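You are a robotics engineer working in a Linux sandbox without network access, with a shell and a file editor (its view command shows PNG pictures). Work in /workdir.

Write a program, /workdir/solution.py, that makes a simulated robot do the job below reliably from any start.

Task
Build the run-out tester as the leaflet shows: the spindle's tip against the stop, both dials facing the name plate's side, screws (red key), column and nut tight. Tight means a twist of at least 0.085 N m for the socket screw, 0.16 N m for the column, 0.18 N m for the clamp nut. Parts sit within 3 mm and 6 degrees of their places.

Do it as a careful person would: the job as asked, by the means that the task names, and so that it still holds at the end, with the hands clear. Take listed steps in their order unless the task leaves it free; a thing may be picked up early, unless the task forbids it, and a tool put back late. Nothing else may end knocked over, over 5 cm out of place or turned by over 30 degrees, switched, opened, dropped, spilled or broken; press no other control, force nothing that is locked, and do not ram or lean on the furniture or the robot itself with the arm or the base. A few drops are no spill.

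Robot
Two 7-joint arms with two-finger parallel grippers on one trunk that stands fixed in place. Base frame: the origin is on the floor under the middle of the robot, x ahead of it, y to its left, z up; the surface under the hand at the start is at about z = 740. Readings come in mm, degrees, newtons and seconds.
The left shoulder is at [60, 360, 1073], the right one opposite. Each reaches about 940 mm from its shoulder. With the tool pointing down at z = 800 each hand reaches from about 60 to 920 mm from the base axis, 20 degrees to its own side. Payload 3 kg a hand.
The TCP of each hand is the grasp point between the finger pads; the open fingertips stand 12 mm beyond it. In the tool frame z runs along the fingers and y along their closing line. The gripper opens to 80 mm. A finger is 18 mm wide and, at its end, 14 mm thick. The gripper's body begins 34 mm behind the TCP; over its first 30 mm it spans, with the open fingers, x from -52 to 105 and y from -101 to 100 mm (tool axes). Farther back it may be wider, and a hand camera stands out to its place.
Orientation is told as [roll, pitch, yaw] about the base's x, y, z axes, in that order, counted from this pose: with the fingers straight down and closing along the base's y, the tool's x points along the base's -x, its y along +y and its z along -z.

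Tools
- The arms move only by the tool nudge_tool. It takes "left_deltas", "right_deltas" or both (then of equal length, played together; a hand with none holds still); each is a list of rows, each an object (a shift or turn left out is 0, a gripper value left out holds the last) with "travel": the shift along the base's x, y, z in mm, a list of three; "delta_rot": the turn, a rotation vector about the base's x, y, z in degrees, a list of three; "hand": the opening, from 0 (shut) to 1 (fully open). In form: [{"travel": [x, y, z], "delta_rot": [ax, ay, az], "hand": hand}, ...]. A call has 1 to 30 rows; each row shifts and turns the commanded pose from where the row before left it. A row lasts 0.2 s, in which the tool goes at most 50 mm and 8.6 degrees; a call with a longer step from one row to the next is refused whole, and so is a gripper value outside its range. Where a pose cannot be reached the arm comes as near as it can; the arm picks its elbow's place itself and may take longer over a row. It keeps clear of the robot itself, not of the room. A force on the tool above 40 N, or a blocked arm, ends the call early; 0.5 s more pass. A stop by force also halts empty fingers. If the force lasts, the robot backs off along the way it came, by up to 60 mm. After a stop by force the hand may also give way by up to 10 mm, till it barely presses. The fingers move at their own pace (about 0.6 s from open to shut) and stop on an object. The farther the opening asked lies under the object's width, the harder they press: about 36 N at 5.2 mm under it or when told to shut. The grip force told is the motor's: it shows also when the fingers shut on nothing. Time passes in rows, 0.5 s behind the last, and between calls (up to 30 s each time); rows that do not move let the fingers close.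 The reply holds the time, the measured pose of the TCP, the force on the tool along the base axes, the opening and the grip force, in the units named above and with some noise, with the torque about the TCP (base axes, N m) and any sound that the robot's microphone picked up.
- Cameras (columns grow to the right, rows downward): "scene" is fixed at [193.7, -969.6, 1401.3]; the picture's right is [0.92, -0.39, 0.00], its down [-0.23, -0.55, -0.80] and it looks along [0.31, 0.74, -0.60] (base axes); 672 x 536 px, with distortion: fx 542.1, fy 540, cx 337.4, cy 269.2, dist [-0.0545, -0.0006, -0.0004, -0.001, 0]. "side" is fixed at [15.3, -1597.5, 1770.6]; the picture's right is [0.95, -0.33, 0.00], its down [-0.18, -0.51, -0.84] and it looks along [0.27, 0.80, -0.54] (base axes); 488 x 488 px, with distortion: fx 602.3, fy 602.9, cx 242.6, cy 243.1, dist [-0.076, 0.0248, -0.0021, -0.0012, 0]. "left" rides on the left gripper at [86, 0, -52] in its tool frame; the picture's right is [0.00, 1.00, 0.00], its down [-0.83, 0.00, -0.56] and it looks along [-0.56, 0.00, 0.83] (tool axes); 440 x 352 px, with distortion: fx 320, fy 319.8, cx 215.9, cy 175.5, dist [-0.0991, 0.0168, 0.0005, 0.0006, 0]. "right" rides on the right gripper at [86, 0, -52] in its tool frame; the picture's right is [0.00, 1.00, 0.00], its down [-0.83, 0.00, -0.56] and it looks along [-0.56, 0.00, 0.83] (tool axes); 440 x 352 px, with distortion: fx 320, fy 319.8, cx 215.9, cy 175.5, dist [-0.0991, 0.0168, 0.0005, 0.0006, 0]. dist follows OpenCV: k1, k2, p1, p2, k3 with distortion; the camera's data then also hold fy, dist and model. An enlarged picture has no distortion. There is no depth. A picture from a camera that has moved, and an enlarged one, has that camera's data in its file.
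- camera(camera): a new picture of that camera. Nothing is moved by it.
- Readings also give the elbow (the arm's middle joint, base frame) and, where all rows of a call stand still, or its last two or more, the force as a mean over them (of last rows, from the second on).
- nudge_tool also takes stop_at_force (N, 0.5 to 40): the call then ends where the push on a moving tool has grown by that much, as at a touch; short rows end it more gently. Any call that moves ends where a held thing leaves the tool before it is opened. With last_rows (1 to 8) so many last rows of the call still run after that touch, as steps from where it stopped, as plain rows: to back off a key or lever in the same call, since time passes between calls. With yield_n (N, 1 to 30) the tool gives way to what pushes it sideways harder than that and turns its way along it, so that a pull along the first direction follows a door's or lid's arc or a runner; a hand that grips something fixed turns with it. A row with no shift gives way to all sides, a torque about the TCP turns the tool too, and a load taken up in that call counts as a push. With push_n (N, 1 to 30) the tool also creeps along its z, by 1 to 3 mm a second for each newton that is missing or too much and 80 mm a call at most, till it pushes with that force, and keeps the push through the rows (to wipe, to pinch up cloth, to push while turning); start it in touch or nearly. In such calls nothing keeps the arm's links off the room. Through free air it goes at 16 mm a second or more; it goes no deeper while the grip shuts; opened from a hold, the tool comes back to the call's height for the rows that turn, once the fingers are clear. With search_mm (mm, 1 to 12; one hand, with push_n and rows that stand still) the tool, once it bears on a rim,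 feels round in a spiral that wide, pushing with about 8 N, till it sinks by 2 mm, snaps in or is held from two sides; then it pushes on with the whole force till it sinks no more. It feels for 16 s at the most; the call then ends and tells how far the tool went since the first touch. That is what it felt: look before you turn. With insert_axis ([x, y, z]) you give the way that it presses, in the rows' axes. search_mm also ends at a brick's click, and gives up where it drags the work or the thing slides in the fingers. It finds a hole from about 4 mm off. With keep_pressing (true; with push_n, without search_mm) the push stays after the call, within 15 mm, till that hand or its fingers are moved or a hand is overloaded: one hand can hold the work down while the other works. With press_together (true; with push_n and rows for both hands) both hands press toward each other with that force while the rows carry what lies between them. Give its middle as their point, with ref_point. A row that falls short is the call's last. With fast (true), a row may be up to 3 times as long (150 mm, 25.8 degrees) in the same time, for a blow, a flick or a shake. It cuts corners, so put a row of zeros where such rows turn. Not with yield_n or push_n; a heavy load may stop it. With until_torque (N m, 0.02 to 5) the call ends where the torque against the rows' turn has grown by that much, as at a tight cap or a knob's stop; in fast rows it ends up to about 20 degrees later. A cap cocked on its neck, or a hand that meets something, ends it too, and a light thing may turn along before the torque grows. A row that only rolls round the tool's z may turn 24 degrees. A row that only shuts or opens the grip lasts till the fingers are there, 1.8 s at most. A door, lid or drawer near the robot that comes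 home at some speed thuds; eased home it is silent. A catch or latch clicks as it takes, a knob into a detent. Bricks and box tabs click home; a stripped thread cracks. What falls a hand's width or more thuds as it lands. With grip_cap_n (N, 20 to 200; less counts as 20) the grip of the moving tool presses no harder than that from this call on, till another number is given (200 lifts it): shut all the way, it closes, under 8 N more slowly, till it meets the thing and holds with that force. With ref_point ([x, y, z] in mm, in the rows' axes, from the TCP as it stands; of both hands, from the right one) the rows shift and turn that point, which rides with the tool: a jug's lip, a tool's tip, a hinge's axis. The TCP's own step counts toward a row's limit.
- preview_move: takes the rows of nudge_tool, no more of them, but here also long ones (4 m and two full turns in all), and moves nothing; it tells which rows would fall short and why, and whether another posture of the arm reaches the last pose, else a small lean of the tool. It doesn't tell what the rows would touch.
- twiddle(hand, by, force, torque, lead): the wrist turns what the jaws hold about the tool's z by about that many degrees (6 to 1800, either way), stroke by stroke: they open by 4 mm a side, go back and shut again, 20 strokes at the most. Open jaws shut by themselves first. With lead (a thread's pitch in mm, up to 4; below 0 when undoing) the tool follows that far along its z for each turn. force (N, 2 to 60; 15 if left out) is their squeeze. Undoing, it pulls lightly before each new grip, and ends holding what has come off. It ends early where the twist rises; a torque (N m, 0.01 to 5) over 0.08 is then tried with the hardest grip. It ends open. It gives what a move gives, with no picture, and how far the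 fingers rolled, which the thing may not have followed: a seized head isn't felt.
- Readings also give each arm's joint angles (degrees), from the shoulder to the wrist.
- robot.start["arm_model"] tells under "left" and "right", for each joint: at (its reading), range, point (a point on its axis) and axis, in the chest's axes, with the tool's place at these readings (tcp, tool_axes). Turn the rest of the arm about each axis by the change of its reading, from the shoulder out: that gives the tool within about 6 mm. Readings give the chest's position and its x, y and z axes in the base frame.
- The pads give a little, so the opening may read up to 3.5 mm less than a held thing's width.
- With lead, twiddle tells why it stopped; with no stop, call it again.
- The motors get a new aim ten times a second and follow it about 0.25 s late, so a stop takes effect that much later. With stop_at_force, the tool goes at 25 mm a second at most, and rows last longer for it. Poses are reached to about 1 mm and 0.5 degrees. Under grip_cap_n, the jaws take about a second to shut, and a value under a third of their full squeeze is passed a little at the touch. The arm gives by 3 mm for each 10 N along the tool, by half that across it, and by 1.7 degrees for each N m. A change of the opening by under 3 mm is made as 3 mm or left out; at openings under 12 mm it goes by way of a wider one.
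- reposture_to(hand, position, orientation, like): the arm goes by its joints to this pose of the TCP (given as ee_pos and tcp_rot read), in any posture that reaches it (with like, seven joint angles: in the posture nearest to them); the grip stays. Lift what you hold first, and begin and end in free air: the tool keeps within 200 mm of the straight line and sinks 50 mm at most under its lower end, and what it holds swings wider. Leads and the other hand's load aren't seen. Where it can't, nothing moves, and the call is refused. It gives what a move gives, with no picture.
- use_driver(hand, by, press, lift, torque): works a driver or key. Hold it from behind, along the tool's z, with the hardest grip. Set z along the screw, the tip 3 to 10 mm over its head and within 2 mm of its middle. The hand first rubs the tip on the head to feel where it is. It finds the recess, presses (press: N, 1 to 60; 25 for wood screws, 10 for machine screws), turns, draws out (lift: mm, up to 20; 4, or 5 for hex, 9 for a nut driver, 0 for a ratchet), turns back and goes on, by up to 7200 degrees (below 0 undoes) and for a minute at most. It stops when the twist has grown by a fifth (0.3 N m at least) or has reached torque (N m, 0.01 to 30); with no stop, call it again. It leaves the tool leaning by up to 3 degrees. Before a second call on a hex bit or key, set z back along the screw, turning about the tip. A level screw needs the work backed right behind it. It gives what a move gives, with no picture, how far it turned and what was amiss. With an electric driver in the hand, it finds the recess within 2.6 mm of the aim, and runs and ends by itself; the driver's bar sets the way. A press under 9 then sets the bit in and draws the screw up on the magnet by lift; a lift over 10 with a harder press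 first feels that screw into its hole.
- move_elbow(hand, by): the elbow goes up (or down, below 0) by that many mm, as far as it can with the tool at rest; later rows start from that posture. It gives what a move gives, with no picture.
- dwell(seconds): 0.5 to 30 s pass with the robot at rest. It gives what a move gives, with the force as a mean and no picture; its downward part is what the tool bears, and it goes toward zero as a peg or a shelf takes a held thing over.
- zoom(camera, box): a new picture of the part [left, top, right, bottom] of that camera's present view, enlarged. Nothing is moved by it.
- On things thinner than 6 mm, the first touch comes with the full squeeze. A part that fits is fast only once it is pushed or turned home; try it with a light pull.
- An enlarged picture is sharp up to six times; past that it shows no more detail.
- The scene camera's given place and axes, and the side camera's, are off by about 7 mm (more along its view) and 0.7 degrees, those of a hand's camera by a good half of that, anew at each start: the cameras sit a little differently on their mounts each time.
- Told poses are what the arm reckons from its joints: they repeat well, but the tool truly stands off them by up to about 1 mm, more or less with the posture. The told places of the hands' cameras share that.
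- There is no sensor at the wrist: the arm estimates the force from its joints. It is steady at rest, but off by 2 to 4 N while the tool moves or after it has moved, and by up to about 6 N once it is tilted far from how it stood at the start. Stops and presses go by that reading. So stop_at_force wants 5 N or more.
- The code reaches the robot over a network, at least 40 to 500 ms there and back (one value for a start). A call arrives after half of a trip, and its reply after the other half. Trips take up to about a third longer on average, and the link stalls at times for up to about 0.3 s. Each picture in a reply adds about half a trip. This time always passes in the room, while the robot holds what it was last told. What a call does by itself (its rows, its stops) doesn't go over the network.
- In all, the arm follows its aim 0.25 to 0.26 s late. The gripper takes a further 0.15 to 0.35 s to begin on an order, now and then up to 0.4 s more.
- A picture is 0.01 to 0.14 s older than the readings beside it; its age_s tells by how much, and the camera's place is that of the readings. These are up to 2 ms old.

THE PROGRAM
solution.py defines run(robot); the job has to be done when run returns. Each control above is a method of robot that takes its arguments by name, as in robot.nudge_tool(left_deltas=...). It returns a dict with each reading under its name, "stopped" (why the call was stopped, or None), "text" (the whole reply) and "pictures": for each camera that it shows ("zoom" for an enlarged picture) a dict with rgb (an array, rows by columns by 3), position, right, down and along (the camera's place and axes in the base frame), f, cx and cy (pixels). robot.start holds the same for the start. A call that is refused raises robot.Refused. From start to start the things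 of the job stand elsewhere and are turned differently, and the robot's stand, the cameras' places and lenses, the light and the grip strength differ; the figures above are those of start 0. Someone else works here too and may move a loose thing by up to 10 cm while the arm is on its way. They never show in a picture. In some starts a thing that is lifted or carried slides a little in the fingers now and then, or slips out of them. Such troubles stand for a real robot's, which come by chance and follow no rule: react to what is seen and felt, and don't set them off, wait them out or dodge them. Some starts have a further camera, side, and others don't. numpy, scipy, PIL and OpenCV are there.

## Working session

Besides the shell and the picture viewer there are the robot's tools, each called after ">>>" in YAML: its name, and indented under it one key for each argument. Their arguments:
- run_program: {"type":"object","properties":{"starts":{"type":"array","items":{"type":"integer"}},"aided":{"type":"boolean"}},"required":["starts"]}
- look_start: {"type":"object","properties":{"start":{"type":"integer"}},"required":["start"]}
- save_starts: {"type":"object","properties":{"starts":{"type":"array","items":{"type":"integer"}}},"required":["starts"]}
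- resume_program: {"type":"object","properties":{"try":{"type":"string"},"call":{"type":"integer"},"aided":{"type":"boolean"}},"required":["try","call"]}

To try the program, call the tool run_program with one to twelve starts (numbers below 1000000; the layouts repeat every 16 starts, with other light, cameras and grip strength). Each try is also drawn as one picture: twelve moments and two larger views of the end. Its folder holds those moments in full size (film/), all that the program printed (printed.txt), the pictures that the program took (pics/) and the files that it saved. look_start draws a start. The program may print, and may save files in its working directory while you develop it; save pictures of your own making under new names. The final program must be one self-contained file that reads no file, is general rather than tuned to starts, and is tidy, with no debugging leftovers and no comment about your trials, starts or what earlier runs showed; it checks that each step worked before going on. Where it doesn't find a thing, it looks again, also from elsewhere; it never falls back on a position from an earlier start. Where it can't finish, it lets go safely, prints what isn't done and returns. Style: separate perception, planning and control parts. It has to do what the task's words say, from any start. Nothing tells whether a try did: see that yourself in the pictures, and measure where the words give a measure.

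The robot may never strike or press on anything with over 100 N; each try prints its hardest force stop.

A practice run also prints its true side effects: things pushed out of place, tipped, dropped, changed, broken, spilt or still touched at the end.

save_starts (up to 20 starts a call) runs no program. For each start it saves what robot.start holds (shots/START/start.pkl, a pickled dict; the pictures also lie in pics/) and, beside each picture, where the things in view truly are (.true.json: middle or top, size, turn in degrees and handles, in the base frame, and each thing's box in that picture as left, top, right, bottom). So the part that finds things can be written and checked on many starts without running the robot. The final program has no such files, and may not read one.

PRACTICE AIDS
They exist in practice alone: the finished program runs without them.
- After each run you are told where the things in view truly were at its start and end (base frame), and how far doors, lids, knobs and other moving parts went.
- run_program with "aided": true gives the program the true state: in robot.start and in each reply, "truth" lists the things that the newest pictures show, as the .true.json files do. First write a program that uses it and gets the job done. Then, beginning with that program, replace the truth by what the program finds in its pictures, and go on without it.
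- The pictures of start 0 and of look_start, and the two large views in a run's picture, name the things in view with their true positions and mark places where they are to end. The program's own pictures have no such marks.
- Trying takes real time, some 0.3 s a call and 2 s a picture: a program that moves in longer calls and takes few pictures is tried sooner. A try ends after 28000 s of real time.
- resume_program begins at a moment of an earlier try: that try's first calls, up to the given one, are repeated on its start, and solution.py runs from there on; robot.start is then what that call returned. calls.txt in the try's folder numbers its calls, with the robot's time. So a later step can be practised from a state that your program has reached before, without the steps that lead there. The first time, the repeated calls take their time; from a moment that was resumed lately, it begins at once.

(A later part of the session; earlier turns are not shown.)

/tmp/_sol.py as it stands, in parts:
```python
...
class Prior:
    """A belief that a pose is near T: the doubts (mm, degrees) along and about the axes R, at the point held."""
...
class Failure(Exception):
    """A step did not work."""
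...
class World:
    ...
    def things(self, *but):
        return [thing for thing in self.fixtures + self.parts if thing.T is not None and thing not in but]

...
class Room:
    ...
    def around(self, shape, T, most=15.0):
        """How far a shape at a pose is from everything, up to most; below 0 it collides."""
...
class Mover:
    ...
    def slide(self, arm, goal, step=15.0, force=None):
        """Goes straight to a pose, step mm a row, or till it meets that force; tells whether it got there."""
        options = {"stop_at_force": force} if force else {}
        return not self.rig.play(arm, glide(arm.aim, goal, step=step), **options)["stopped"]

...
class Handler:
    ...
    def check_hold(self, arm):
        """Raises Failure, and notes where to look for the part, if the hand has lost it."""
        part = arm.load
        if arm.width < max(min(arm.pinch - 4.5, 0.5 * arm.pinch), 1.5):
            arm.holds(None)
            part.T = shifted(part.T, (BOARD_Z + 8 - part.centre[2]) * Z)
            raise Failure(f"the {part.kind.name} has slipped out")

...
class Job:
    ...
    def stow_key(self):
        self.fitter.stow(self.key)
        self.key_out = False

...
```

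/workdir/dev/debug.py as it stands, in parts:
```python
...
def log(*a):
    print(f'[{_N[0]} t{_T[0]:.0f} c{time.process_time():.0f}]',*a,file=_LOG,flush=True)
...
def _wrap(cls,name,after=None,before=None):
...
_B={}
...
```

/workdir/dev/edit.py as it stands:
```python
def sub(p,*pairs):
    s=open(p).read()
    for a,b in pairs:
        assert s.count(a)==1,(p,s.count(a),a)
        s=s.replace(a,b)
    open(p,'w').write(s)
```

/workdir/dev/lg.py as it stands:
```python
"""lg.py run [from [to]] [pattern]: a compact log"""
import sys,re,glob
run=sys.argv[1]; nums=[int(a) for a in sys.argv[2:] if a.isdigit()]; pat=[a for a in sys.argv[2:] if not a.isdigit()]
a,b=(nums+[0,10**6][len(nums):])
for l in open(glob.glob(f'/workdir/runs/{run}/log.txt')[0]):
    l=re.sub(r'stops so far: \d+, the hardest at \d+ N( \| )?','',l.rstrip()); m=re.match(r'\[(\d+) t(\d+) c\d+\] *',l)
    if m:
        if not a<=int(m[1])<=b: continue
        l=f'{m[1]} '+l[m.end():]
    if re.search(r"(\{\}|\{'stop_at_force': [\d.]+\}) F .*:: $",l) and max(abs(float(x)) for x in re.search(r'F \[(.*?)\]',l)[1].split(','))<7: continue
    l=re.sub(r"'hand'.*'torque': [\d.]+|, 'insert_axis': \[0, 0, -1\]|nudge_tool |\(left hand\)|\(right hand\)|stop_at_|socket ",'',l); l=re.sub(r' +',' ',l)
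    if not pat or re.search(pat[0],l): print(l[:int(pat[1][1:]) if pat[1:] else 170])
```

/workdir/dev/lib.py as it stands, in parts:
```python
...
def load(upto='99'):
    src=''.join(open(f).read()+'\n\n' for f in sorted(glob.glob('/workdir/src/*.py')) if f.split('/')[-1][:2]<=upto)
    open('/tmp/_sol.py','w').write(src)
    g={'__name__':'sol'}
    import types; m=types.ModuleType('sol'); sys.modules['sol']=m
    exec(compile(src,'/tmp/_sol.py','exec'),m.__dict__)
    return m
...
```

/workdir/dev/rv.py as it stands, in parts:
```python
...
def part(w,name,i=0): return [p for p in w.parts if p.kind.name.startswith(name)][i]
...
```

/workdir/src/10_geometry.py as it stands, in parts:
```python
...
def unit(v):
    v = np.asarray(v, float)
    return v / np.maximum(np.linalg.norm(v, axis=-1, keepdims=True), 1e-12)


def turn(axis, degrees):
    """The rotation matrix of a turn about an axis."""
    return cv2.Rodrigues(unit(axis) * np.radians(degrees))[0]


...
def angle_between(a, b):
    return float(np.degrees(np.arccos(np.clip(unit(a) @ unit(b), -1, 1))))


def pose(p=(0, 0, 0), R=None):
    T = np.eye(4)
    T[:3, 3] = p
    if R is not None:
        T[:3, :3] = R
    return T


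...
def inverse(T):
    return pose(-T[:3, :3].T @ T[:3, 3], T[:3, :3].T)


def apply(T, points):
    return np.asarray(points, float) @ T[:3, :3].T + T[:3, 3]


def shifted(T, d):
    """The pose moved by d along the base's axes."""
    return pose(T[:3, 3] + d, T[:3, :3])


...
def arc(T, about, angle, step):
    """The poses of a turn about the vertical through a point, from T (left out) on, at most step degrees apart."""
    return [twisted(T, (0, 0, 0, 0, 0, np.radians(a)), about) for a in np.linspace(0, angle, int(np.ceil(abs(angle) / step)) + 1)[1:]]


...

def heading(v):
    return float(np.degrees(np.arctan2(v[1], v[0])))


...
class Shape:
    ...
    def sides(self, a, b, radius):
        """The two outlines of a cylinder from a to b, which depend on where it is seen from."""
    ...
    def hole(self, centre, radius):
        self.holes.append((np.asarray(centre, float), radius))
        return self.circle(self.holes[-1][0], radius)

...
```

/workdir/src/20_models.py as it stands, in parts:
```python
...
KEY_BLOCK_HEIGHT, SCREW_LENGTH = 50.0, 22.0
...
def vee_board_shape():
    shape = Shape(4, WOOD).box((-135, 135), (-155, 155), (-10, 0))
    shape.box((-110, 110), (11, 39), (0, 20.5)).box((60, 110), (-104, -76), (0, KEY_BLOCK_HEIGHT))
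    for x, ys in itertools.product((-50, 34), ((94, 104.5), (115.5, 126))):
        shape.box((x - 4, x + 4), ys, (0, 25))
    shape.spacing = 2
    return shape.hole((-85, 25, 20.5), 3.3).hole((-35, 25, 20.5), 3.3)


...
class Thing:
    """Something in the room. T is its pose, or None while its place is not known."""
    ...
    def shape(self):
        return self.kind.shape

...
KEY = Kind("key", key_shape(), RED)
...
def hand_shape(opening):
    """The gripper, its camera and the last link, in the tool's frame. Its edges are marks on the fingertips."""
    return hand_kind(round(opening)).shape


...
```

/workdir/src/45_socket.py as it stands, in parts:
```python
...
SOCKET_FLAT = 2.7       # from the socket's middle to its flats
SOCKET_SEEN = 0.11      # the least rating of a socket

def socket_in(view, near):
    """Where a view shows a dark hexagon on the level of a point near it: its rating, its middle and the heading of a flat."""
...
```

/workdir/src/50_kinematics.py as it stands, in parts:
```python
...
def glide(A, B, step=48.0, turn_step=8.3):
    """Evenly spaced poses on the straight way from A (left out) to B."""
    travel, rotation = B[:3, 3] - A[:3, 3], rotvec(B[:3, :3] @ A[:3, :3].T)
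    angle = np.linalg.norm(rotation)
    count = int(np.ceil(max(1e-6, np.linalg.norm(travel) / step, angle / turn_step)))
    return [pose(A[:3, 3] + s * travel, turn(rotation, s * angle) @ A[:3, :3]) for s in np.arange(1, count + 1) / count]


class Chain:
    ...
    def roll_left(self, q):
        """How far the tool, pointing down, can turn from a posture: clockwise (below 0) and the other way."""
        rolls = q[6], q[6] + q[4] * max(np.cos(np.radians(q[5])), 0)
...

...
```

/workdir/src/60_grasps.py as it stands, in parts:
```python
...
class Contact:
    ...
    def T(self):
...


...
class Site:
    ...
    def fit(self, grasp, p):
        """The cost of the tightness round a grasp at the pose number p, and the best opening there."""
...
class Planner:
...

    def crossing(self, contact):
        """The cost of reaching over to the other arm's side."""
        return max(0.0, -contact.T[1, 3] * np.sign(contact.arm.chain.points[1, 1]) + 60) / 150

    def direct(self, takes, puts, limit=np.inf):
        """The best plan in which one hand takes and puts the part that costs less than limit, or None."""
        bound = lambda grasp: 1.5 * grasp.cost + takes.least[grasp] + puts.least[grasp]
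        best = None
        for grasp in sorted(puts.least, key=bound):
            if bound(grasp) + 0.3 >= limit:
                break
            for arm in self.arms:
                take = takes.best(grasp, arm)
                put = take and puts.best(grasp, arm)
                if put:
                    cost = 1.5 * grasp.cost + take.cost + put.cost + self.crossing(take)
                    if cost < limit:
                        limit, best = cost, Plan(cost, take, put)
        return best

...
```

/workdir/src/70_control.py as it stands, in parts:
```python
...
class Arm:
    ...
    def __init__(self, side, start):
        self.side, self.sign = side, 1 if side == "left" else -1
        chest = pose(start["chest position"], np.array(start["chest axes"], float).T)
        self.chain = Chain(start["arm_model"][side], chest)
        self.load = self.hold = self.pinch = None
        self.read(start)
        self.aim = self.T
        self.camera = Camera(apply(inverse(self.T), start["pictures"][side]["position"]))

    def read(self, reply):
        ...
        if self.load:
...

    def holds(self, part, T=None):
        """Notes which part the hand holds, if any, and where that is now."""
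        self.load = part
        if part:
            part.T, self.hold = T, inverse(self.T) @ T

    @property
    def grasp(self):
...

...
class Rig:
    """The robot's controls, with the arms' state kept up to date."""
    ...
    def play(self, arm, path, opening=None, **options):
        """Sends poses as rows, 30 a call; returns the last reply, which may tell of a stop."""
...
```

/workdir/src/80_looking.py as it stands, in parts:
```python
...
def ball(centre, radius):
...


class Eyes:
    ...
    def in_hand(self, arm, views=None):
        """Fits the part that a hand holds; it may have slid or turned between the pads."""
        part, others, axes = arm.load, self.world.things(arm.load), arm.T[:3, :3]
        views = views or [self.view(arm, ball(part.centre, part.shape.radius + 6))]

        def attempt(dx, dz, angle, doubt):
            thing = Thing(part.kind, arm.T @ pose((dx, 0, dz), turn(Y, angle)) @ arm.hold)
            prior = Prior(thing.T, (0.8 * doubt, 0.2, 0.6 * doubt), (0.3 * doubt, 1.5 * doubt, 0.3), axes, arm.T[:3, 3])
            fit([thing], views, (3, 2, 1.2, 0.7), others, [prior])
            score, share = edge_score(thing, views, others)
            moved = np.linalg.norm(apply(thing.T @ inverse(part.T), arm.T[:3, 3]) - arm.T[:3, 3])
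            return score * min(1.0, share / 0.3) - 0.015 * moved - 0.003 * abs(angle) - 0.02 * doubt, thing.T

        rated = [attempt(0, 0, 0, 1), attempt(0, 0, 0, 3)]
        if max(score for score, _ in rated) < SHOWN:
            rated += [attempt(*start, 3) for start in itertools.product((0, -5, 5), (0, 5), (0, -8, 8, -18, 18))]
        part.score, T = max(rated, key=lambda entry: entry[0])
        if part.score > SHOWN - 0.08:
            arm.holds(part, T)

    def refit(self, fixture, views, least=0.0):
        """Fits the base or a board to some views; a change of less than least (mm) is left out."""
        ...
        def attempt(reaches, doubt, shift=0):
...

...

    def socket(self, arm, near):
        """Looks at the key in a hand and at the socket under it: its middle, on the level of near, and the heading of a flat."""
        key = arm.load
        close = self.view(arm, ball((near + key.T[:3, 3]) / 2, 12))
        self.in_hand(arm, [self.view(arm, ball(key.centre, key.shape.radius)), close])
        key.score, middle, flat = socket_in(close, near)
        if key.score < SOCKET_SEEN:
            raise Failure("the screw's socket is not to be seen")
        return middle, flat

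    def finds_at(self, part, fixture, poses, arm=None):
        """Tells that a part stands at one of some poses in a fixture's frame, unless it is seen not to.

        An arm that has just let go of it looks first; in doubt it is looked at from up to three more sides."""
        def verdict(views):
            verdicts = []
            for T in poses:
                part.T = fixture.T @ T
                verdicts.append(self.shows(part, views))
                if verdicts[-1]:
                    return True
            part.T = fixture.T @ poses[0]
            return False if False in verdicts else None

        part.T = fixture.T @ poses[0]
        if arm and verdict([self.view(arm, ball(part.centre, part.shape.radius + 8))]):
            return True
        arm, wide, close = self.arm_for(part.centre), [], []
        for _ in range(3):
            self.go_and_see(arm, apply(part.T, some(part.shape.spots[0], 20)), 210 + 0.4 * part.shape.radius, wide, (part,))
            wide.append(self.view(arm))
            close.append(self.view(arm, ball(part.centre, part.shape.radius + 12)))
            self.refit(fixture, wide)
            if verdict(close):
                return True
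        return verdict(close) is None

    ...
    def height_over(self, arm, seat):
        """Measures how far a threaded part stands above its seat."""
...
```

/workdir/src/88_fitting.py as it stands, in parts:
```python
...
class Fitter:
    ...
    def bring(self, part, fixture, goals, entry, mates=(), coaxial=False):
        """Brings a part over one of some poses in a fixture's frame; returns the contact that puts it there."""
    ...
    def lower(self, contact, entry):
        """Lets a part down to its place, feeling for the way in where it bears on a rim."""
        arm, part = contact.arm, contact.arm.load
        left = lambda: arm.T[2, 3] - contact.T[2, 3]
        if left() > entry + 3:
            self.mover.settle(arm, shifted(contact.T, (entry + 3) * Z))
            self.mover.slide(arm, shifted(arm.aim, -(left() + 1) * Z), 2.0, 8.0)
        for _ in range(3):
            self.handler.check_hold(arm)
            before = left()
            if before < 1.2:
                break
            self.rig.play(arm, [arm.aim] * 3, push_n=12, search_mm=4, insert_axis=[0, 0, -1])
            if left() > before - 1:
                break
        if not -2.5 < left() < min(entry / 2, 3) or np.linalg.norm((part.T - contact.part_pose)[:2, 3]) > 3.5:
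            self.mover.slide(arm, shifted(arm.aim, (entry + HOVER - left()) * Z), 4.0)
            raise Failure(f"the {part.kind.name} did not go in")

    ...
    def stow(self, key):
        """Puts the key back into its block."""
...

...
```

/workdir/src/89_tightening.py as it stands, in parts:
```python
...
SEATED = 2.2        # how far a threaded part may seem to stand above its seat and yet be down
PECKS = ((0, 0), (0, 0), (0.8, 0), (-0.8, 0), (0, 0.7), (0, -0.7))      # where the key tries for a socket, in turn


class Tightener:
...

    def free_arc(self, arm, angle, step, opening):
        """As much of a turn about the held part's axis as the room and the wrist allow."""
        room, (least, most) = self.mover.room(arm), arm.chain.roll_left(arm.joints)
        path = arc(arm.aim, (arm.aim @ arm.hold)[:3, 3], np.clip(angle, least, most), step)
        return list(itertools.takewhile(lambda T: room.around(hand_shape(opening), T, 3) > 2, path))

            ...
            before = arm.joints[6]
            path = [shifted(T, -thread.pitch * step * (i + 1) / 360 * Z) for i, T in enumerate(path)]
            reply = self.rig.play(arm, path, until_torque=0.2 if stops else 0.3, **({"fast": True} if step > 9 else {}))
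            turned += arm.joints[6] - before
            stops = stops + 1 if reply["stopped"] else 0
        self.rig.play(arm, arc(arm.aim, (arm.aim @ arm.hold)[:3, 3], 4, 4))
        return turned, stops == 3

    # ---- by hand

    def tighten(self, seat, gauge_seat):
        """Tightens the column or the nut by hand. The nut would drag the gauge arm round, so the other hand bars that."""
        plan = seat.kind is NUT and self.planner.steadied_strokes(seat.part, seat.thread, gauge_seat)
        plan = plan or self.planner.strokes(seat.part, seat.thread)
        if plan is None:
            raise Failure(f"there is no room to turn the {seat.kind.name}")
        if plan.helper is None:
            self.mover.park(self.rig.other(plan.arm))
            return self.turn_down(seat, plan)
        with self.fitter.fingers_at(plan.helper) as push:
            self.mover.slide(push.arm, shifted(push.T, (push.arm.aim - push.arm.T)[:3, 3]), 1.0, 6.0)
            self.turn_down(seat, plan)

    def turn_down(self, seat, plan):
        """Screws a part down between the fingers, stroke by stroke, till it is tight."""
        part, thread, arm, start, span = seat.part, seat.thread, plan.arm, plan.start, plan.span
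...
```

```bash
cd /workdir; cat runs/035_start69/log.txt | cut -c1-190 | grep -v "nudge_tool\|refit" | sed 's/ c[0-9]*\]/]/' | tail -130
```

```text
[215 t415] confirm key True 1.15 None [353.3, 292.1, 806.0] z[-0.0, -0.0, 1.0] yaw-93
[215 t415] plan key 2.3 r w15 o27 lean0 c0.0 G[0.0, 0.0, 108.0] | r w15 o27 lean0 c0.0 G[0.0, 0.0, 108.0]
[221 t426] sight 1.05 [-0.5  0.2  1.3] 0.8
[224 t433] gripped w 14.3 missed [-0.5 -0.4  0.4] F [ 1.2 -1.6  2.4]
[226 t435] in_hand 0.58 [0.1, 0.1, 0.1] [ 0.  -1.3 -0. ]
[232 t442] in_hand 0.55 [-0.3, -0.2, 0.5] [ 0.  -0.1  0.1]
[234 t442] height 6.42 0.44
[236 t442] in_hand 0.62 [-0.1, -0.0, 0.3] [0.  0.5 0. ]
[236 t442] socket 0.192 [355.5  80.1 779. ] 15 tip in tool [ -2.6  -0.3 108.6]
[238 t451] felt [-0.1  0.1 -1.5] [-0.4 -2.5  2.5]
[242 t456] in_hand 0.67 [-0.2, 0.0, 0.3] [-0.  -0.   0.1]
[242 t456] socket 0.187 [355.   79.9 777.4] 15 tip in tool [ -2.9  -0.2 108.9]
[245 t462] peck (0, 0) 0 from [0.4 0.4] q7 -188.1 tip [0.7, 0.3, -0.4] tool [0.5, 0.6] lag [-0.0, -0.8, -5.8] F [1.1, -0.7, 13.7] Tz 0.19
[249 t467] peck (-1.5, 0) 0 from [-0.6 -0.3] q7 -188.0 tip [0.0, -1.2, -2.8] tool [-1.2, 0.4] lag [-0.6, -0.2, -0.4] F [1.1, -2.2, 2.2] Tz 0.09
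[253 t472] peck (-1, 0) 0 from [-1.2  0.8] q7 -188.0 tip [0.4, -1.1, -2.1] tool [-1.0, 0.7] lag [-0.4, -0.4, -0.7] F [0.3, -0.3, 1.3] Tz 0.16
[257 t476] peck (-0.5, 0) 0 from [-0.3 -0.5] q7 -187.8 tip [-0.1, -0.7, -1.5] tool [-0.8, 0.1] lag [0.1, 0.3, -1.6] F [-0.9, -0.3, 4.6] Tz 0.11
[261 t481] peck (0.5, 0) 0 from [ 0.8 -0.3] q7 -187.2 tip [-0.0, 0.7, -0.4] tool [0.7, -0.2] lag [0.2, -0.4, -3.1] F [-0.6, -2.5, 5.7] Tz 0.04
[265 t486] peck (1, 0) 0 from [ 0.3 -0.2] q7 -187.6 tip [-0.2, -0.6, -1.2] tool [-0.6, 0.0] lag [-0.0, 0.4, -1.9] F [2.0, -2.2, 5.2] Tz 0.02
[269 t491] peck (1.5, 0) 0 from [ 1.2 -0.1] q7 -187.7 tip [0.2, 0.9, -0.3] tool [0.9, -0.0] lag [-0.1, -0.1, -2.9] F [0.5, -1.8, 6.4] Tz -0.06
[273 t496] peck (0, -1.5) 0 from [-0.  1.] q7 -187.9 tip [1.3, -0.3, -0.3] tool [0.1, 1.4] lag [0.2, -0.3, -3.5] F [-0.7, -2.8, 5.7] Tz 0.0
[277 t501] peck (0, -1) 0 from [-0.6  1.6] q7 -188.1 tip [0.4, -0.8, -2.7] tool [-0.7, 0.6] lag [0.6, 0.2, -0.5] F [-0.5, -1.6, 1.8] Tz 0.09
[281 t506] peck (0, -0.5) 0 from [-0.6  0.3] q7 -187.4 tip [0.2, -0.7, -2.4] tool [-0.6, 0.4] lag [0.0, -0.3, -1.1] F [0.1, -1.8, 1.0] Tz 0.01
[285 t511] peck (0, 0.5) 0 from [-0.6 -0.6] q7 -188.3 tip [0.1, -0.7, -2.4] tool [-0.6, 0.3] lag [-0.3, 0.0, -1.1] F [1.7, -0.7, 2.0] Tz 0.08
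[289 t516] peck (0, 1) 0 from [ 0.4 -0.7] q7 -187.6 tip [0.2, -0.5, -1.5] tool [-0.4, 0.3] lag [-0.7, 0.4, -2.0] F [1.9, -3.1, 6.5] Tz -0.05
[293 t521] peck (0, 1.5) 0 from [-1.5 -1.4] q7 -188.6 tip [-1.6, -1.0, -0.3] tool [-1.4, -1.3] lag [-0.0, 0.1, -4.0] F [-1.4, -2.1, 10.2] Tz 0.04
[297 t526] peck (0, 0) -8 from [ 1.  -1.1] q7 -180.3 tip [-0.0, 1.2, -0.3] tool [1.1, -0.5] lag [-0.1, -0.4, -4.4] F [-0.3, -1.1, 9.3] Tz -0.05
[301 t531] peck (0, 0) -15 from [0.  1.4] q7 -173.2 tip [0.1, -0.4, -1.6] tool [-0.3, 0.3] lag [0.0, 0.0, 0.0] F [-0.2, -2.5, 5.3] Tz 0.0
[305 t536] peck (0, 0) -30 from [-0.4 -0.7] q7 -159.0 tip [0.0, -0.3, -1.4] tool [-0.2, 0.2] lag [-1.0, 0.6, 0.4] F [1.4, -1.4, 4.0] Tz 0.17
[310 t540] in_hand 0.70 [-0.1, 0.0, 0.3] [-0.  -0.2  0.1]
[310 t540] socket 0.185 [355.5  80.  777.4] 15 tip in tool [ -3.4  -0.1 109.2]
[313 t545] enter False (0, 0) q7 -188.7 tip [0.3, 0.6, -0.8] tool [0.7, 0.2] lag [-0.7, -0.3, -0.9] F [1.5, -1.4, 8.0] Tz 0.12
[317 t548] in_hand 0.62 [-0.2, 0.0, 0.2] [0. 0. 0.]
[317 t548] socket 0.145 [355.   79.7 776.7] 18 tip in tool [ -3.6  -0.2 109.4]
[320 t553] enter False (0, 0) q7 -191.3 tip [0.2, -1.0, -1.6] tool [-1.0, 0.4] lag [-1.0, 0.8, 0.1] F [1.0, -0.5, 5.0] Tz 0.03
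[323 t555] in_hand 0.66 [-0.2, 0.0, 0.3] [-0.1  0.  -0. ]
[323 t555] socket 0.195 [355.5  78.5 775. ] 15 tip in tool [ -3.7  -0.  109.7]
[326 t560] enter True (0.8, 0) q7 -188.5 tip [0.0, 0.5, -2.6] tool [0.5, -0.1] lag [-0.5, 0.5, 0.8] F [-0.2, -1.0, 3.9] Tz 0.06
[328 t565]     turn 13 {'until_torque': 0.3, 'fast': True} None q7 98.0 Tz -0.06 F [-1.   0.7  5.8] False
[329 t566] key_stroke True (np.float64(286.6), False) [355.9  80.  771.5] [ 0.2 -0.3  5.1] [-0.3   0.2  -0.01]
[333 t571] in_hand 0.67 [-0.1, 0.4, 0.0] [-0.4 -0.7  0.1]
[333 t571] socket 0.193 [355.9  78.5 774.2] 21 tip in tool [ -5.1   1.  109.7]
[336 t577] enter False (0, 0) q7 -138.0 tip [0.0, 1.2, 1.0] tool [0.5, -1.1] lag [-0.6, -0.4, -2.1] F [0.0, -2.2, 8.2] Tz 0.2
[340 t580] in_hand 0.57 [-0.2, -0.0, -0.1] [ 0.4  0.  -0.1]
[340 t580] socket 0.173 [355.   79.3 775.2] 21 tip in tool [ -5.3   0.3 109.6]
[343 t585] enter True (0, 0) q7 -196.9 tip [0.4, -0.7, -2.5] tool [-0.7, 0.4] lag [-0.8, 0.2, 0.9] F [2.1, -1.3, 0.8] Tz 0.08
[345 t590]     turn 13 {'until_torque': 0.3, 'fast': True} None q7 97.5 Tz 0.12 F [-1.5  1.8  1.6] False
[346 t591] key_stroke True (np.float64(294.9), False) [355.5  79.6 770.8] [0.2 2.  1.7] [0.12 0.23 0.16]
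[350 t596] in_hand 0.53 [0.1, 0.3, 0.1] [-0.2 -0.9 -0.1]
[350 t596] socket 0.187 [355.   79.5 774.4] 15 tip in tool [ -6.9   1.1 109.6]
[353 t601] enter False (0, 0) q7 -194.6 tip [-1.1, -0.6, 0.1] tool [-0.9, -0.9] lag [-0.6, -0.1, -1.7] F [-1.6, -2.4, 11.5] Tz -0.06
[357 t604] in_hand 0.62 [-0.1, -0.4, 0.1] [ 0.   0.  -0.3]
[357 t604] socket 0.190 [355.3  79.4 774.5] 12 tip in tool [ -7.    0.7 109.7]
[360 t609] enter True (0, 0) q7 -191.5 tip [-0.3, -0.8, -2.9] tool [-1.0, -0.0] lag [-0.5, 0.6, 1.3] F [1.0, -0.9, 2.7] Tz 0.18
[362 t614]     turn 13 {'until_torque': 0.3, 'fast': True} None q7 97.2 Tz 0.08 F [-0.2 -0.1  3.1] False
[363 t615] key_stroke True (np.float64(288.7), False) [355.6  79.9 769.6] [1.5 1.1 1.2] [ 0.2  -0.23 -0.02]
[367 t620] in_hand 0.72 [-0.1, -0.1, 0.1] [-0.2 -0.9  0. ]
[367 t620] socket 0.175 [355.9  78.9 773.7] 12 tip in tool [ -8.8   1.  109.6]
[370 t625] enter False (0, 0) q7 -188.1 tip [-0.5, -1.0, -1.6] tool [-1.2, -0.2] lag [-0.4, 0.4, 0.3] F [-0.8, 0.2, 4.7] Tz 0.21
[374 t628] in_hand 0.64 [0.1, -0.1, 0.1] [0.2 0.1 0. ]
[374 t628] socket 0.181 [354.9  78.5 772.2] 12 tip in tool [ -8.6   0.6 109.7]
[377 t633] enter True (0, 0) q7 -187.3 tip [0.4, 0.2, -2.6] tool [0.1, 0.3] lag [-0.6, 0.7, 1.0] F [2.5, -2.2, 3.7] Tz 0.04
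[379 t638]     turn 13 {'until_torque': 0.3, 'fast': True} None q7 95.9 Tz 0.21 F [ 2.9 -0.9  5. ] False
[380 t639] key_stroke True (np.float64(283.70000000000005), False) [356.6  79.6 768.9] [0.3 0.6 3.2] [0.13 0.1  0.11]
[384 t644] in_hand 0.66 [0.0, 0.4, 0.1] [-0.2 -0.3  0.2]
[384 t644] socket 0.185 [355.7  78.5 771.4] 18 tip in tool [ -9.1   1.3 109.8]
[387 t650] enter False (0, 0) q7 -129.4 tip [0.4, 0.2, 0.9] tool [0.5, -0.1] lag [-0.8, -0.1, -2.3] F [-1.0, -1.8, 12.5] Tz 0.06
[391 t653] in_hand 0.63 [-0.1, 0.2, 0.0] [ 0. -0.  0.]
[391 t653] socket 0.155 [356.1  78.9 772.3] 18 tip in tool [ -9.3   1.4 109.8]
[394 t658] enter False (0, 0) q7 -191.2 tip [0.3, 1.0, -0.3] tool [1.0, 0.1] lag [-1.2, 0.0, -1.3] F [-0.6, -1.2, 10.1] Tz -0.1
[397 t660] in_hand 0.60 [-0.1, -0.4, 0.0] [ 0.3  0.  -0.2]
[397 t660] socket 0.149 [355.   78.7 772. ] 18 tip in tool [ -9.4   0.4 109.8]
[400 t666] enter False (0.8, 0) q7 -190.7 tip [0.3, 1.2, 0.1] tool [1.2, 0.0] lag [-1.0, -0.5, -1.9] F [-2.0, -1.5, 10.9] Tz 0.08
[403 t667] in_hand 0.63 [-0.1, -0.0, -0.1] [-0.  -0.1  0.1]
[403 t667] socket 0.153 [355.2  78.7 772.1] 18 tip in tool [ -9.6   0.4 109.8]
[406 t672] enter True (-0.8, 0) q7 -190.8 tip [0.3, -0.4, -3.0] tool [-0.6, 0.3] lag [-1.1, 0.5, 1.9] F [-0.6, -0.3, 1.4] Tz 0.12
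[408 t677]     turn 13 {'until_torque': 0.3, 'fast': True} None q7 93.8 Tz -0.04 F [-0.6  1.9  3.3] False
[409 t678] key_stroke True (np.float64(285.0), False) [356.   79.1 768.2] [0.3 2.1 3.8] [ 0.22  0.09 -0.11]
[413 t684] in_hand 0.69 [-0.0, 0.1, 0.2] [-0.3 -0.6 -0. ]
[413 t684] socket 0.186 [354.9  78.7 771.3] 18 tip in tool [-10.8   1.  109.8]
[416 t690] enter False (0, 0) q7 -128.4 tip [-0.8, 0.6, -0.9] tool [-0.6, -0.8] lag [-0.2, -0.0, -0.6] F [0.0, -0.2, 8.1] Tz 0.1
[420 t693] in_hand 0.62 [0.0, -0.2, -0.0] [ 0.2  0.  -0. ]
[420 t693] socket 0.159 [355.1  78.6 770.4] 18 tip in tool [-10.7   0.4 109.8]
[423 t698] enter True (0, 0) q7 -189.5 tip [0.2, -0.2, -2.5] tool [-0.3, 0.3] lag [-1.1, 0.3, 0.8] F [1.8, -1.3, 3.3] Tz 0.04
[425 t703]     turn 13 {'until_torque': 0.3, 'fast': True} None q7 92.3 Tz -0.03 F [-1.6  0.3  4.7] False
[426 t704] key_stroke True (np.float64(282.1), False) [356.5  79.2 767. ] [0.3 1.  5.3] [-0.15 -0.05 -0.11]
[430 t710] in_hand 0.69 [-0.3, -0.0, -0.1] [-0.  -0.7  0. ]
[430 t710] socket 0.180 [354.   78.  769.6] 21 tip in tool [-12.3   0.4 109.6]
[433 t716] enter True (0, 0) q7 -129.8 tip [-0.7, 1.3, -2.3] tool [-0.4, -1.5] lag [0.7, -0.9, -0.7] F [-0.6, -0.7, 4.9] Tz 0.23
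[435 t723]     turn 30 {'until_torque': 0.3} stopped in row 28  q7 64.7 Tz -0.03 F [-1.2 -2.6  0. ] False
[436 t725]     turn 7 {'until_torque': 0.2} stopped in row 3 ( q7 67.4 Tz 0.1 F [-0.8 -1.6  0.5] False
[437 t726]     turn 7 {'until_torque': 0.2} stopped in row 3 ( q7 69.8 Tz -0.12 F [ 0.1 -1.3 -0.1] False
[438 t727] key_stroke False (np.float64(199.2), True) [355.8  80.2 767.1] [ 0.9 -1.2  0.9] [-0.08 -0.09 -0.1 ]
[441 t729] height 1.06 0.50
[447 t736] in_hand 0.64 [0.3, 0.2, 0.9] [-0.  -1.4  0.2]
[452 t754]   ! lower the key did not go in
[452 t754] FAIL the key did not go in
[456 t755] in_hand 0.61 [-0.3, -0.0, 0.3] [0.1 0.3 0.1]
[461 t772]   ! lower the key did not go in
[461 t772] FAIL the key did not go in
[461 t772] end MB 118 grip 41.0 base [425.3, 63.5, 761.3] z[-0.0, 0.0, 1.0] yaw-59
```

```bash
cd /workdir; python dev/lg.py 035_start69 441 470 . x330; ls runs/032_start72; python dev/rv.py 035_start69:446:447 035_start69:455:456
```

```text
441 refit base 0.47 [ 0.1 -0.1 -1.2] [-0.07 0. -0.05]
441 height 1.06 0.50
447 in_hand 0.64 [0.3, 0.2, 0.9] [-0. -1.4 0.2]
447 refit vee b 0.37 [-0.4 0.1 1.5] [ 0.05 -0.11 -0.07]
450 r 27 {'force': 8.0} F [1.3, -0.1, 1.1] Tz 0.09 w 14.3 z 908.0 yaw 87 :: stopped in row 7 : FORCE;
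451 r 3 {'push_n': 12, 'search_mm': 4} F [0.9, -1.0, 1.7] Tz -0.11 w 14.3 z 858.0 yaw 87 :: the right tool went since the first touch: [0.2, 2.4, -49.9] | stopped in row 3 : it sank and bears again, or is held from two sides;
452 ! lower the key did not go in
452 FAIL the key did not go in
456 in_hand 0.61 [-0.3, -0.0, 0.3] [0.1 0.3 0.1]
456 refit vee b 0.37 [-0.2 -0. -0.5] [-0.01 0.01 0.02]
459 r 28 {'force': 8.0} F [-0.1, -1.0, 2.7] Tz 0.09 w 14.3 z 907.9 yaw 87 :: stopped in row 6 : FORCE;
460 r 3 {'push_n': 12, 'search_mm': 4} F [-1.1, -2.1, 1.2] Tz 0.01 w 14.3 z 858.2 yaw 87 :: the right tool went since the first touch: [1.0, 2.6, -50.0] | stopped in row 3 : it sank and bears again, or is held from two sides;
461 ! lower the key did not go in
461 FAIL the key did not go in
461 end MB 118 grip 41.0 base [425.3, 63.5, 761.3] z[-0.0, 0.0, 1.0] yaw-59
calls.txt
film
film.png
log.txt
pics
printed.txt
solution.py
start.pkl
state_0.pkl
state_1040.pkl
state_1086.pkl
state_163.pkl
state_208.pkl
state_306.pkl
state_37.pkl
state_406.pkl
state_419.pkl
state_446.pkl
state_474.pkl
state_501.pkl
state_512.pkl
state_536.pkl
state_562.pkl
state_608.pkl
state_66.pkl
state_695.pkl
state_724.pkl
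state_773.pkl
state_801.pkl
state_834.pkl
state_863.pkl
state_98.pkl
state_989.pkl
views.pkl
```

View /tmp/m.png

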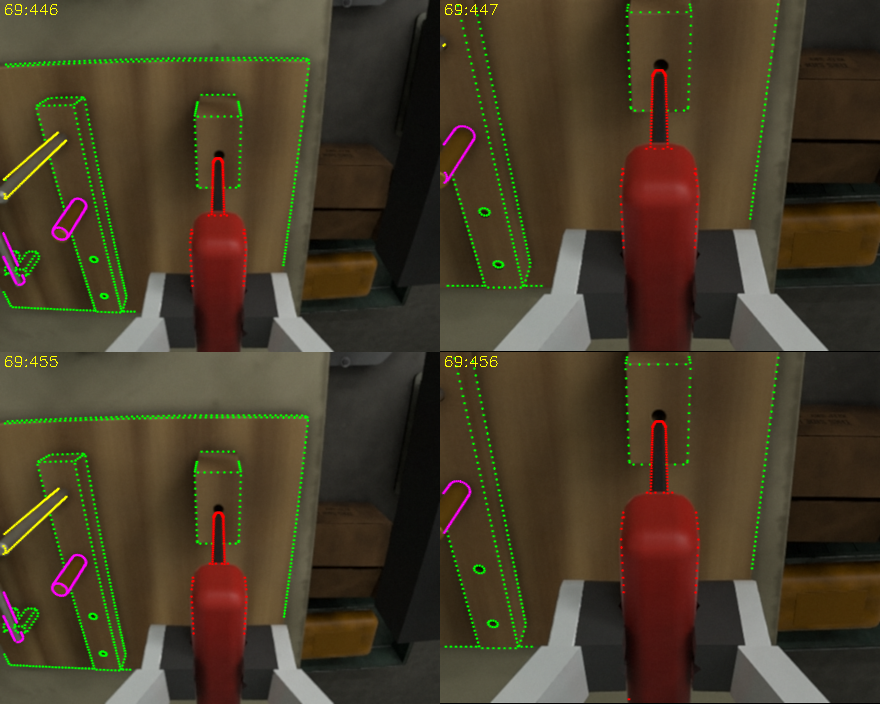

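```bash
cd /workdir; python - <<'EOF'
import sys; sys.path.insert(0,'dev')
from edit import sub
sub('src/20_models.py',("return shape.hole((-85, 25, 20.5), 3.3).hole((-35, 25, 20.5), 3.3)","return shape.hole((-85, 25, 20.5), 3.3).hole((-35, 25, 20.5), 3.3).hole((85, -90, KEY_BLOCK_HEIGHT), 3.3)"))
sub('src/10_geometry.py',('''def heading(v)''','''def crossing(lines):
    """The point nearest to some lines, each given as a point and a direction."""
    across = [np.eye(3) - np.outer(unit(way), unit(way)) for _, way in lines]
    return np.linalg.solve(sum(across), sum(A @ point for A, (point, _) in zip(across, lines)))


def heading(v)'''))
sub('src/70_control.py',('''        self.load = self.hold = self.pinch = None
''','''        self.load = self.hold = self.first_hold = self.pinch = None
'''),('''    def holds(self, part, T=None):
        """Notes which part the hand holds, if any, and where that is now."""
        self.load = part
        if part:
            part.T, self.hold = T, inverse(self.T) @ T
''','''    def holds(self, part, T=None, anew=True):
        """Notes which part the hand holds, if any, and where that is; anew unless it is the same hold, better seen."""
        self.load = part
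        if part:
            part.T, self.hold = T, inverse(self.T) @ T
            self.first_hold = self.hold if anew else self.first_hold
'''))
s=open('src/80_looking.py').read()
a=s.index('    def socket('); b=s.index('    def finds_at(')
s=s[:a]+'''    def socket(self, arm, near):
        """Looks at the key's tip and at the socket under it; returns the sight line to the socket and the heading of a flat."""
        key, others = Thing(KEY, arm.load.T), self.world.things(arm.load)
        view = self.view(arm, ball((near + key.T[:3, 3]) / 2, 13))
        fit([key], [view], (3, 2, 1, 0.6), others, [Prior(key.T, (0.1,) * 3, (0.5, 3, 0.2), arm.T[:3, :3], arm.T[:3, 3])])
        arm.holds(arm.load, key.T)
        arm.load.score, middle, flat = socket_in(view, near)
        if arm.load.score < SOCKET_SEEN:
            raise Failure("the screw's socket is not to be seen")
        return (view.eye, middle - view.eye), flat

'''+s[b:]
open('src/80_looking.py','w').write(s)
sub('src/80_looking.py',('''        def attempt(dx, dz, angle, doubt):
            thing = Thing(part.kind, arm.T @ pose((dx, 0, dz), turn(Y, angle)) @ arm.hold)
''','''        def attempt(dx, dz, angle, doubt):
            thing = Thing(part.kind, arm.T @ pose((dx, 0, dz), turn(Y, angle)) @ (arm.hold if doubt > 1 else arm.first_hold))
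'''),('''            arm.holds(part, T)

    def refit''','''            arm.holds(part, T, anew=T is not rated[0][1])

    def refit'''))
sub('src/45_socket.py',("SOCKET_SEEN =","COUNTERSINK = 1.2       # how far its rim lies under the head's top\nSOCKET_SEEN ="))
sub('src/88_fitting.py',("if not -2.5 < left() < min(entry / 2, 3) or np.linalg.norm((part.T - contact.part_pose)[:2, 3]) > 3.5:",
 "if not -min(2.5 + entry / 8, 7) < left() < min(entry / 2, 3) or np.linalg.norm((part.T - contact.part_pose)[:2, 3]) > 6:"))
s=open('src/89_tightening.py').read()
a=s.index('    def free_arc('); b=s.index('    # ---- by hand')
s=s[:a]+'''    def free_arc(self, arm, start, about, angle, step):
        """As much of a turn about the vertical through a point, from a pose on, as the room and the wrist allow."""
        room, hand = self.mover.room(arm), hand_shape(arm.width + 8)
        path = arc(start, about, np.clip(angle, *arm.chain.roll_left(arm.joints)), step)
        return list(itertools.takewhile(lambda T: room.around(hand, T, 3) > 2, path))

    # ---- with the key

    def drive(self, seat, key):
        """Runs a socket screw down with the key, stroke by stroke, and tightens it."""
        base, head = self.world.base, seat.T[:3, 3] + (SCREW_LENGTH + seat.thread.length) * Z
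        if any(arm.load is key and not arm.grasp.coaxial for arm in self.rig.arms):
            self.fitter.stow(key)
        arm = self.fitter.bring(key, base, [pose(head + 6 * Z, turn(Z, yaw)) for yaw in range(0, 360, 30)], 0, coaxial=True).arm
        try:
            socket = self.find_socket(arm, apply(seat.part.T, SCREW_LENGTH * Z))
            self.feel_tip(arm, socket)
            self.run_down(arm, socket, seat.thread)
        finally:
            self.mover.slide(arm, shifted(arm.aim, LOOK_OVER * Z), 6.0)
        if self.eyes.height_over(arm, seat) > SEATED:
            raise Failure("the socket screw is not down")

    def with_tip_at(self, arm, point, yaw=None):
        """The tool pose that has the key upright, its tip at a point and its handle along yaw."""
        return pose(point, turn(Z, heading(arm.load.T[:3, 0]) if yaw is None else yaw)) @ inverse(arm.hold)

    def swing_over(self, arm, socket, angle):
        """Lifts the key to where the camera sees the socket past it, and turns it by up to so much."""
        lift = glide(arm.aim, shifted(arm.aim, (socket[2] + LOOK_OVER - arm.load.T[2, 3]) * Z), 8.0)
        self.rig.play(arm, lift + lift[-1:] + self.free_arc(arm, lift[-1], socket, angle, 25), fast=True)
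        self.handler.check_hold(arm)

    def find_socket(self, arm, near):
        """The middle of a screw's socket, as seen from two sides."""
        lines = [self.eyes.socket(arm, near)[0]]
        self.swing_over(arm, near, 160 if arm.chain.roll_left(arm.joints)[1] > 120 else -160)
        lines.append(self.eyes.socket(arm, near)[0])
        if angle_between(lines[0][1], lines[1][1]) < 15 or np.linalg.norm(crossing(lines) - near) > 8:
            raise Failure("the screw's socket could not be placed")
        return crossing(lines)

    def feel_tip(self, arm, socket):
        """The camera tells on which sight line the key's tip is; a touch on the screw's rim tells how far along."""
        key = arm.load
        self.mover.slide(arm, self.with_tip_at(arm, socket + 6 * Z + 3.5 * key.T[:3, 1]), 6.0)
        if self.mover.slide(arm, shifted(arm.aim, -13 * Z), 1.2, 6.0):
            raise Failure("the key did not meet the screw")
        sight = key.T[:3, 3] - apply(arm.T, arm.camera.place)
        arm.holds(key, shifted(key.T, sight / sight[2] * (socket[2] + COUNTERSINK - key.T[2, 3])))

    def run_down(self, arm, socket, thread):
        """Before each stroke the socket is looked at: for how its flats stand, and for how far down it has gone."""
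        idle = 0
        while idle < len(PECKS):
            self.swing_over(arm, socket, 360)
            sight, flat = self.eyes.socket(arm, socket)
            seen = crossing([sight, (socket, Z)])
            if np.linalg.norm((seen - socket)[:2]) > 0.8 or abs(seen[2] - socket[2]) > 2.5:
                raise Failure("the screw is not where it was")
            idle = 0 if seen[2] < socket[2] - 0.4 else idle
            socket = np.array([*socket[:2], seen[2]])
            if self.enter(arm, socket, flat, PECKS[idle]) and self.key_stroke(arm, socket, thread):
                return
            idle += 1
        raise Failure("the key does not turn the screw")

    def enter(self, arm, socket, flat, offset):
        """Turns the key to suit the socket and lets it down; tells whether it has gone in."""
        yaw = heading(arm.load.T[:3, 0])
        yaw -= (yaw - flat + 6) % 60 - 6
        over = self.with_tip_at(arm, socket + 4 * Z + turn(Z, yaw) @ (*offset, 0), yaw)
        self.mover.slide(arm, over, 5.0)
        self.mover.slide(arm, shifted(over, (over @ arm.hold - arm.load.T)[:3, 3] - 7 * Z), 2.5)
        return arm.load.T[2, 3] < socket[2] + 0.35

    def key_stroke(self, arm, socket, thread):
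        """Turns the key clockwise as far as it goes; tells whether the screw is tight: it then stops the key again and again."""
        def stopped(angle, step, **options):
            start = shifted(arm.aim, (arm.load.T - arm.aim @ arm.hold)[:3, 3] * (1, 1, 0))
            path = self.free_arc(arm, start, socket, angle, step)
            path = [shifted(T, -thread.pitch * step * count / 360 * Z) for count, T in enumerate(path)]
            return bool(path) and bool(self.rig.play(arm, path, until_torque=KEY_TWIST, **options)["stopped"])

        tight = stopped(-360, 25, fast=True) and stopped(-20, 2) and stopped(-12, 2)
        self.mover.slide(arm, arc(arm.aim, socket, 4, 4)[0])
        return tight

'''+s[b:]
s=s.replace('''    # ---- by hand

''','''    # ---- by hand

    def start_thread(self, contact):
        """Turns a part that has just been set on its thread for as far as there is room, so that the thread takes."""
        arm = contact.arm
        path = self.free_arc(arm, arm.aim, arm.load.T[:3, 3], -90, 6)
        if path:
            self.rig.play(arm, path, until_torque=0.25)

''')
s=s.replace("PECKS = ((0, 0), (0, 0), (0.8, 0), (-0.8, 0), (0, 0.7), (0, -0.7))      # where the key tries for a socket, in turn\n",
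"LOOK_OVER = 18.0    # how high the key's tip is over a socket while that is looked at\nKEY_TWIST = 0.3     # N m; the wrist's own friction counts toward it\nPECKS = ((0, 0), (0, 0), (0, 0), (0.8, 0), (-0.8, 0))       # where the key tries for a socket, in turn\n")
open('src/89_tightening.py','w').write(s)
EOF
grep -n "def crossing" src/*.py
sed -i 's/self.crossing(/self.overreach(/; s/def crossing(self, contact)/def overreach(self, contact)/' src/60_grasps.py
cat > dev/x_key.py <<'EOF'
def rep(arm,tag,top):
    tip=(arm.T@arm.hold)[:3,3]
    log(tag,'q7',arm.joints[6],'tip',(tip-top).round(1).tolist(),'tool',(arm.T[:3,:3].T@(tip-top)).round(1).tolist()[:2],'lag',(arm.aim-arm.T)[:3,3].round(1).tolist(),'F',arm.force.round(1).tolist(),'Tz',arm.torque[2])
_wrap(Eyes,'socket',lambda s,r,arm,near: log('socket',f'{arm.load.score:.3f}',(crossing([r[0],(near,Z)])-near).round(2),r[1],'tip in tool',arm.hold[:3,3].round(1)))
_wrap(Tightener,'enter',lambda s,r,arm,top,flat,off: rep(arm,f'enter {r} {off} z{top[2]:.1f}',top))
_wrap(Tightener,'find_socket',lambda s,r,arm,near: log('found',r.round(1),(r-near).round(1)))
_wrap(Tightener,'feel_tip',lambda s,r,arm,near: log('felt',arm.hold[:3,3].round(1),arm.force.round(1)))
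_pl2=Rig.play
def _p2(s,arm,path,opening=None,**o):
    r=_pl2(s,arm,path,opening,**o)
    if 'until_torque' in o: log('    turn',len(path),o,r['stopped'] and r['stopped'][:18],'q7',arm.joints[6],'Tz',arm.torque[2],'F',arm.force.round(1),'w',arm.width,'tip',arm.load.T[:3,3].round(1),'crack' in r['text'],[l for l in r['text'].split('\n') if 'sound' in l])
    return r
Rig.play=_p2
_ks=Tightener.key_stroke
def _ks2(s,arm,socket,thread):
    r=_ks(s,arm,socket,thread)
    if r and not _B.get('esc'):
        _B['esc']=1
        for tq in (0.3,0.45,0.6,0.9):
            path=s.free_arc(arm,arm.aim,socket,-16,1)
            if path: s.rig.play(arm,path,until_torque=tq)
        s.mover.slide(arm,arc(arm.aim,socket,6,6)[0])
    return r
Tightener.key_stroke=_ks2
def main(job):
    for seat in job.seats[2:4]:
        for k in range(2):
            try: job.tightener.drive(seat,job.key); break
            except Failure as f: log('FAIL',f)
    job.stow_key()
EOF
dev/b.sh 032_start69/state_209.pkl dev/x_key.py
```

```text
src/10_geometry.py:90:def crossing(lines):
src/60_grasps.py:327:    def crossing(self, contact):
3492 lines
```

>>> resume_program:
  try: "032_start69"
  call: 209

```text
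start 69: the program ran to its end; ended at 1331 s after 368 calls; force stops 1, the hardest at 50 N; side effects: none; picture: runs/036_start69/film.png
truly, at the start (base frame, mm): tester base middle [425.0, 64.0, 751.0], turned -59.0 degrees; vee block middle [339.0, 422.0, 767.0], turned 3.0 degrees; vee block middle [356.0, 503.0, 767.0], turned -55.0 degrees; end stop middle [471.0, 347.0, 782.0], turned -93.0 degrees; guide rod middle [468.0, 287.0, 800.0], turned -93.0 degrees; test spindle middle [557.0, 367.0, 770.0], turned 39.0 degrees; height sleeve middle [436.0, -410.0, 754.0], turned 4.0 degrees; gauge arm middle [366.0, -178.0, 766.0], turned -180.0 degrees; thrust washer middle [490.0, -106.0, 754.0], turned -95.0 degrees; dial indicator middle [427.0, -274.0, 759.0], turned -21.0 degrees; dial indicator middle [538.0, -350.0, 759.0], turned -155.0 degrees; socket screw middle [524.0, 462.0, 754.0], turned 86.0 degrees; socket screw middle [525.0, 430.0, 754.0], turned 1.0 degrees; column middle [478.0, -311.0, 807.0], turned -90.0 degrees; clamp nut middle [305.0, -379.0, 754.0], turned 123.0 degrees; red tee key middle [353.0, 292.0, 806.0], turned -93.0 degrees
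truly, at the end (base frame, mm): tester base middle [426.0, 66.0, 751.0], turned -60.0 degrees; vee block middle [416.0, 16.0, 774.0], turned -60.0 degrees; vee block middle [372.0, 92.0, 774.0], turned -60.0 degrees; end stop middle [471.0, 347.0, 782.0], turned -93.0 degrees; guide rod middle [468.0, 287.0, 800.0], turned -93.0 degrees; test spindle middle [557.0, 367.0, 770.0], turned -3.0 degrees; height sleeve middle [436.0, -410.0, 754.0], turned 4.0 degrees; gauge arm middle [366.0, -178.0, 766.0], turned -180.0 degrees; thrust washer middle [490.0, -106.0, 754.0], turned -95.0 degrees; dial indicator middle [427.0, -274.0, 759.0], turned -21.0 degrees; dial indicator middle [538.0, -350.0, 759.0], turned -155.0 degrees; socket screw middle [401.0, 7.0, 767.0], turned 1.0 degrees; socket screw middle [357.0, 83.0, 762.0], turned 109.0 degrees; column middle [478.0, -311.0, 807.0], turned -90.0 degrees; clamp nut middle [305.0, -379.0, 754.0], turned 123.0 degrees; gauge board middle [458.0, -231.0, 768.0], turned -90.0 degrees
CRASH
```

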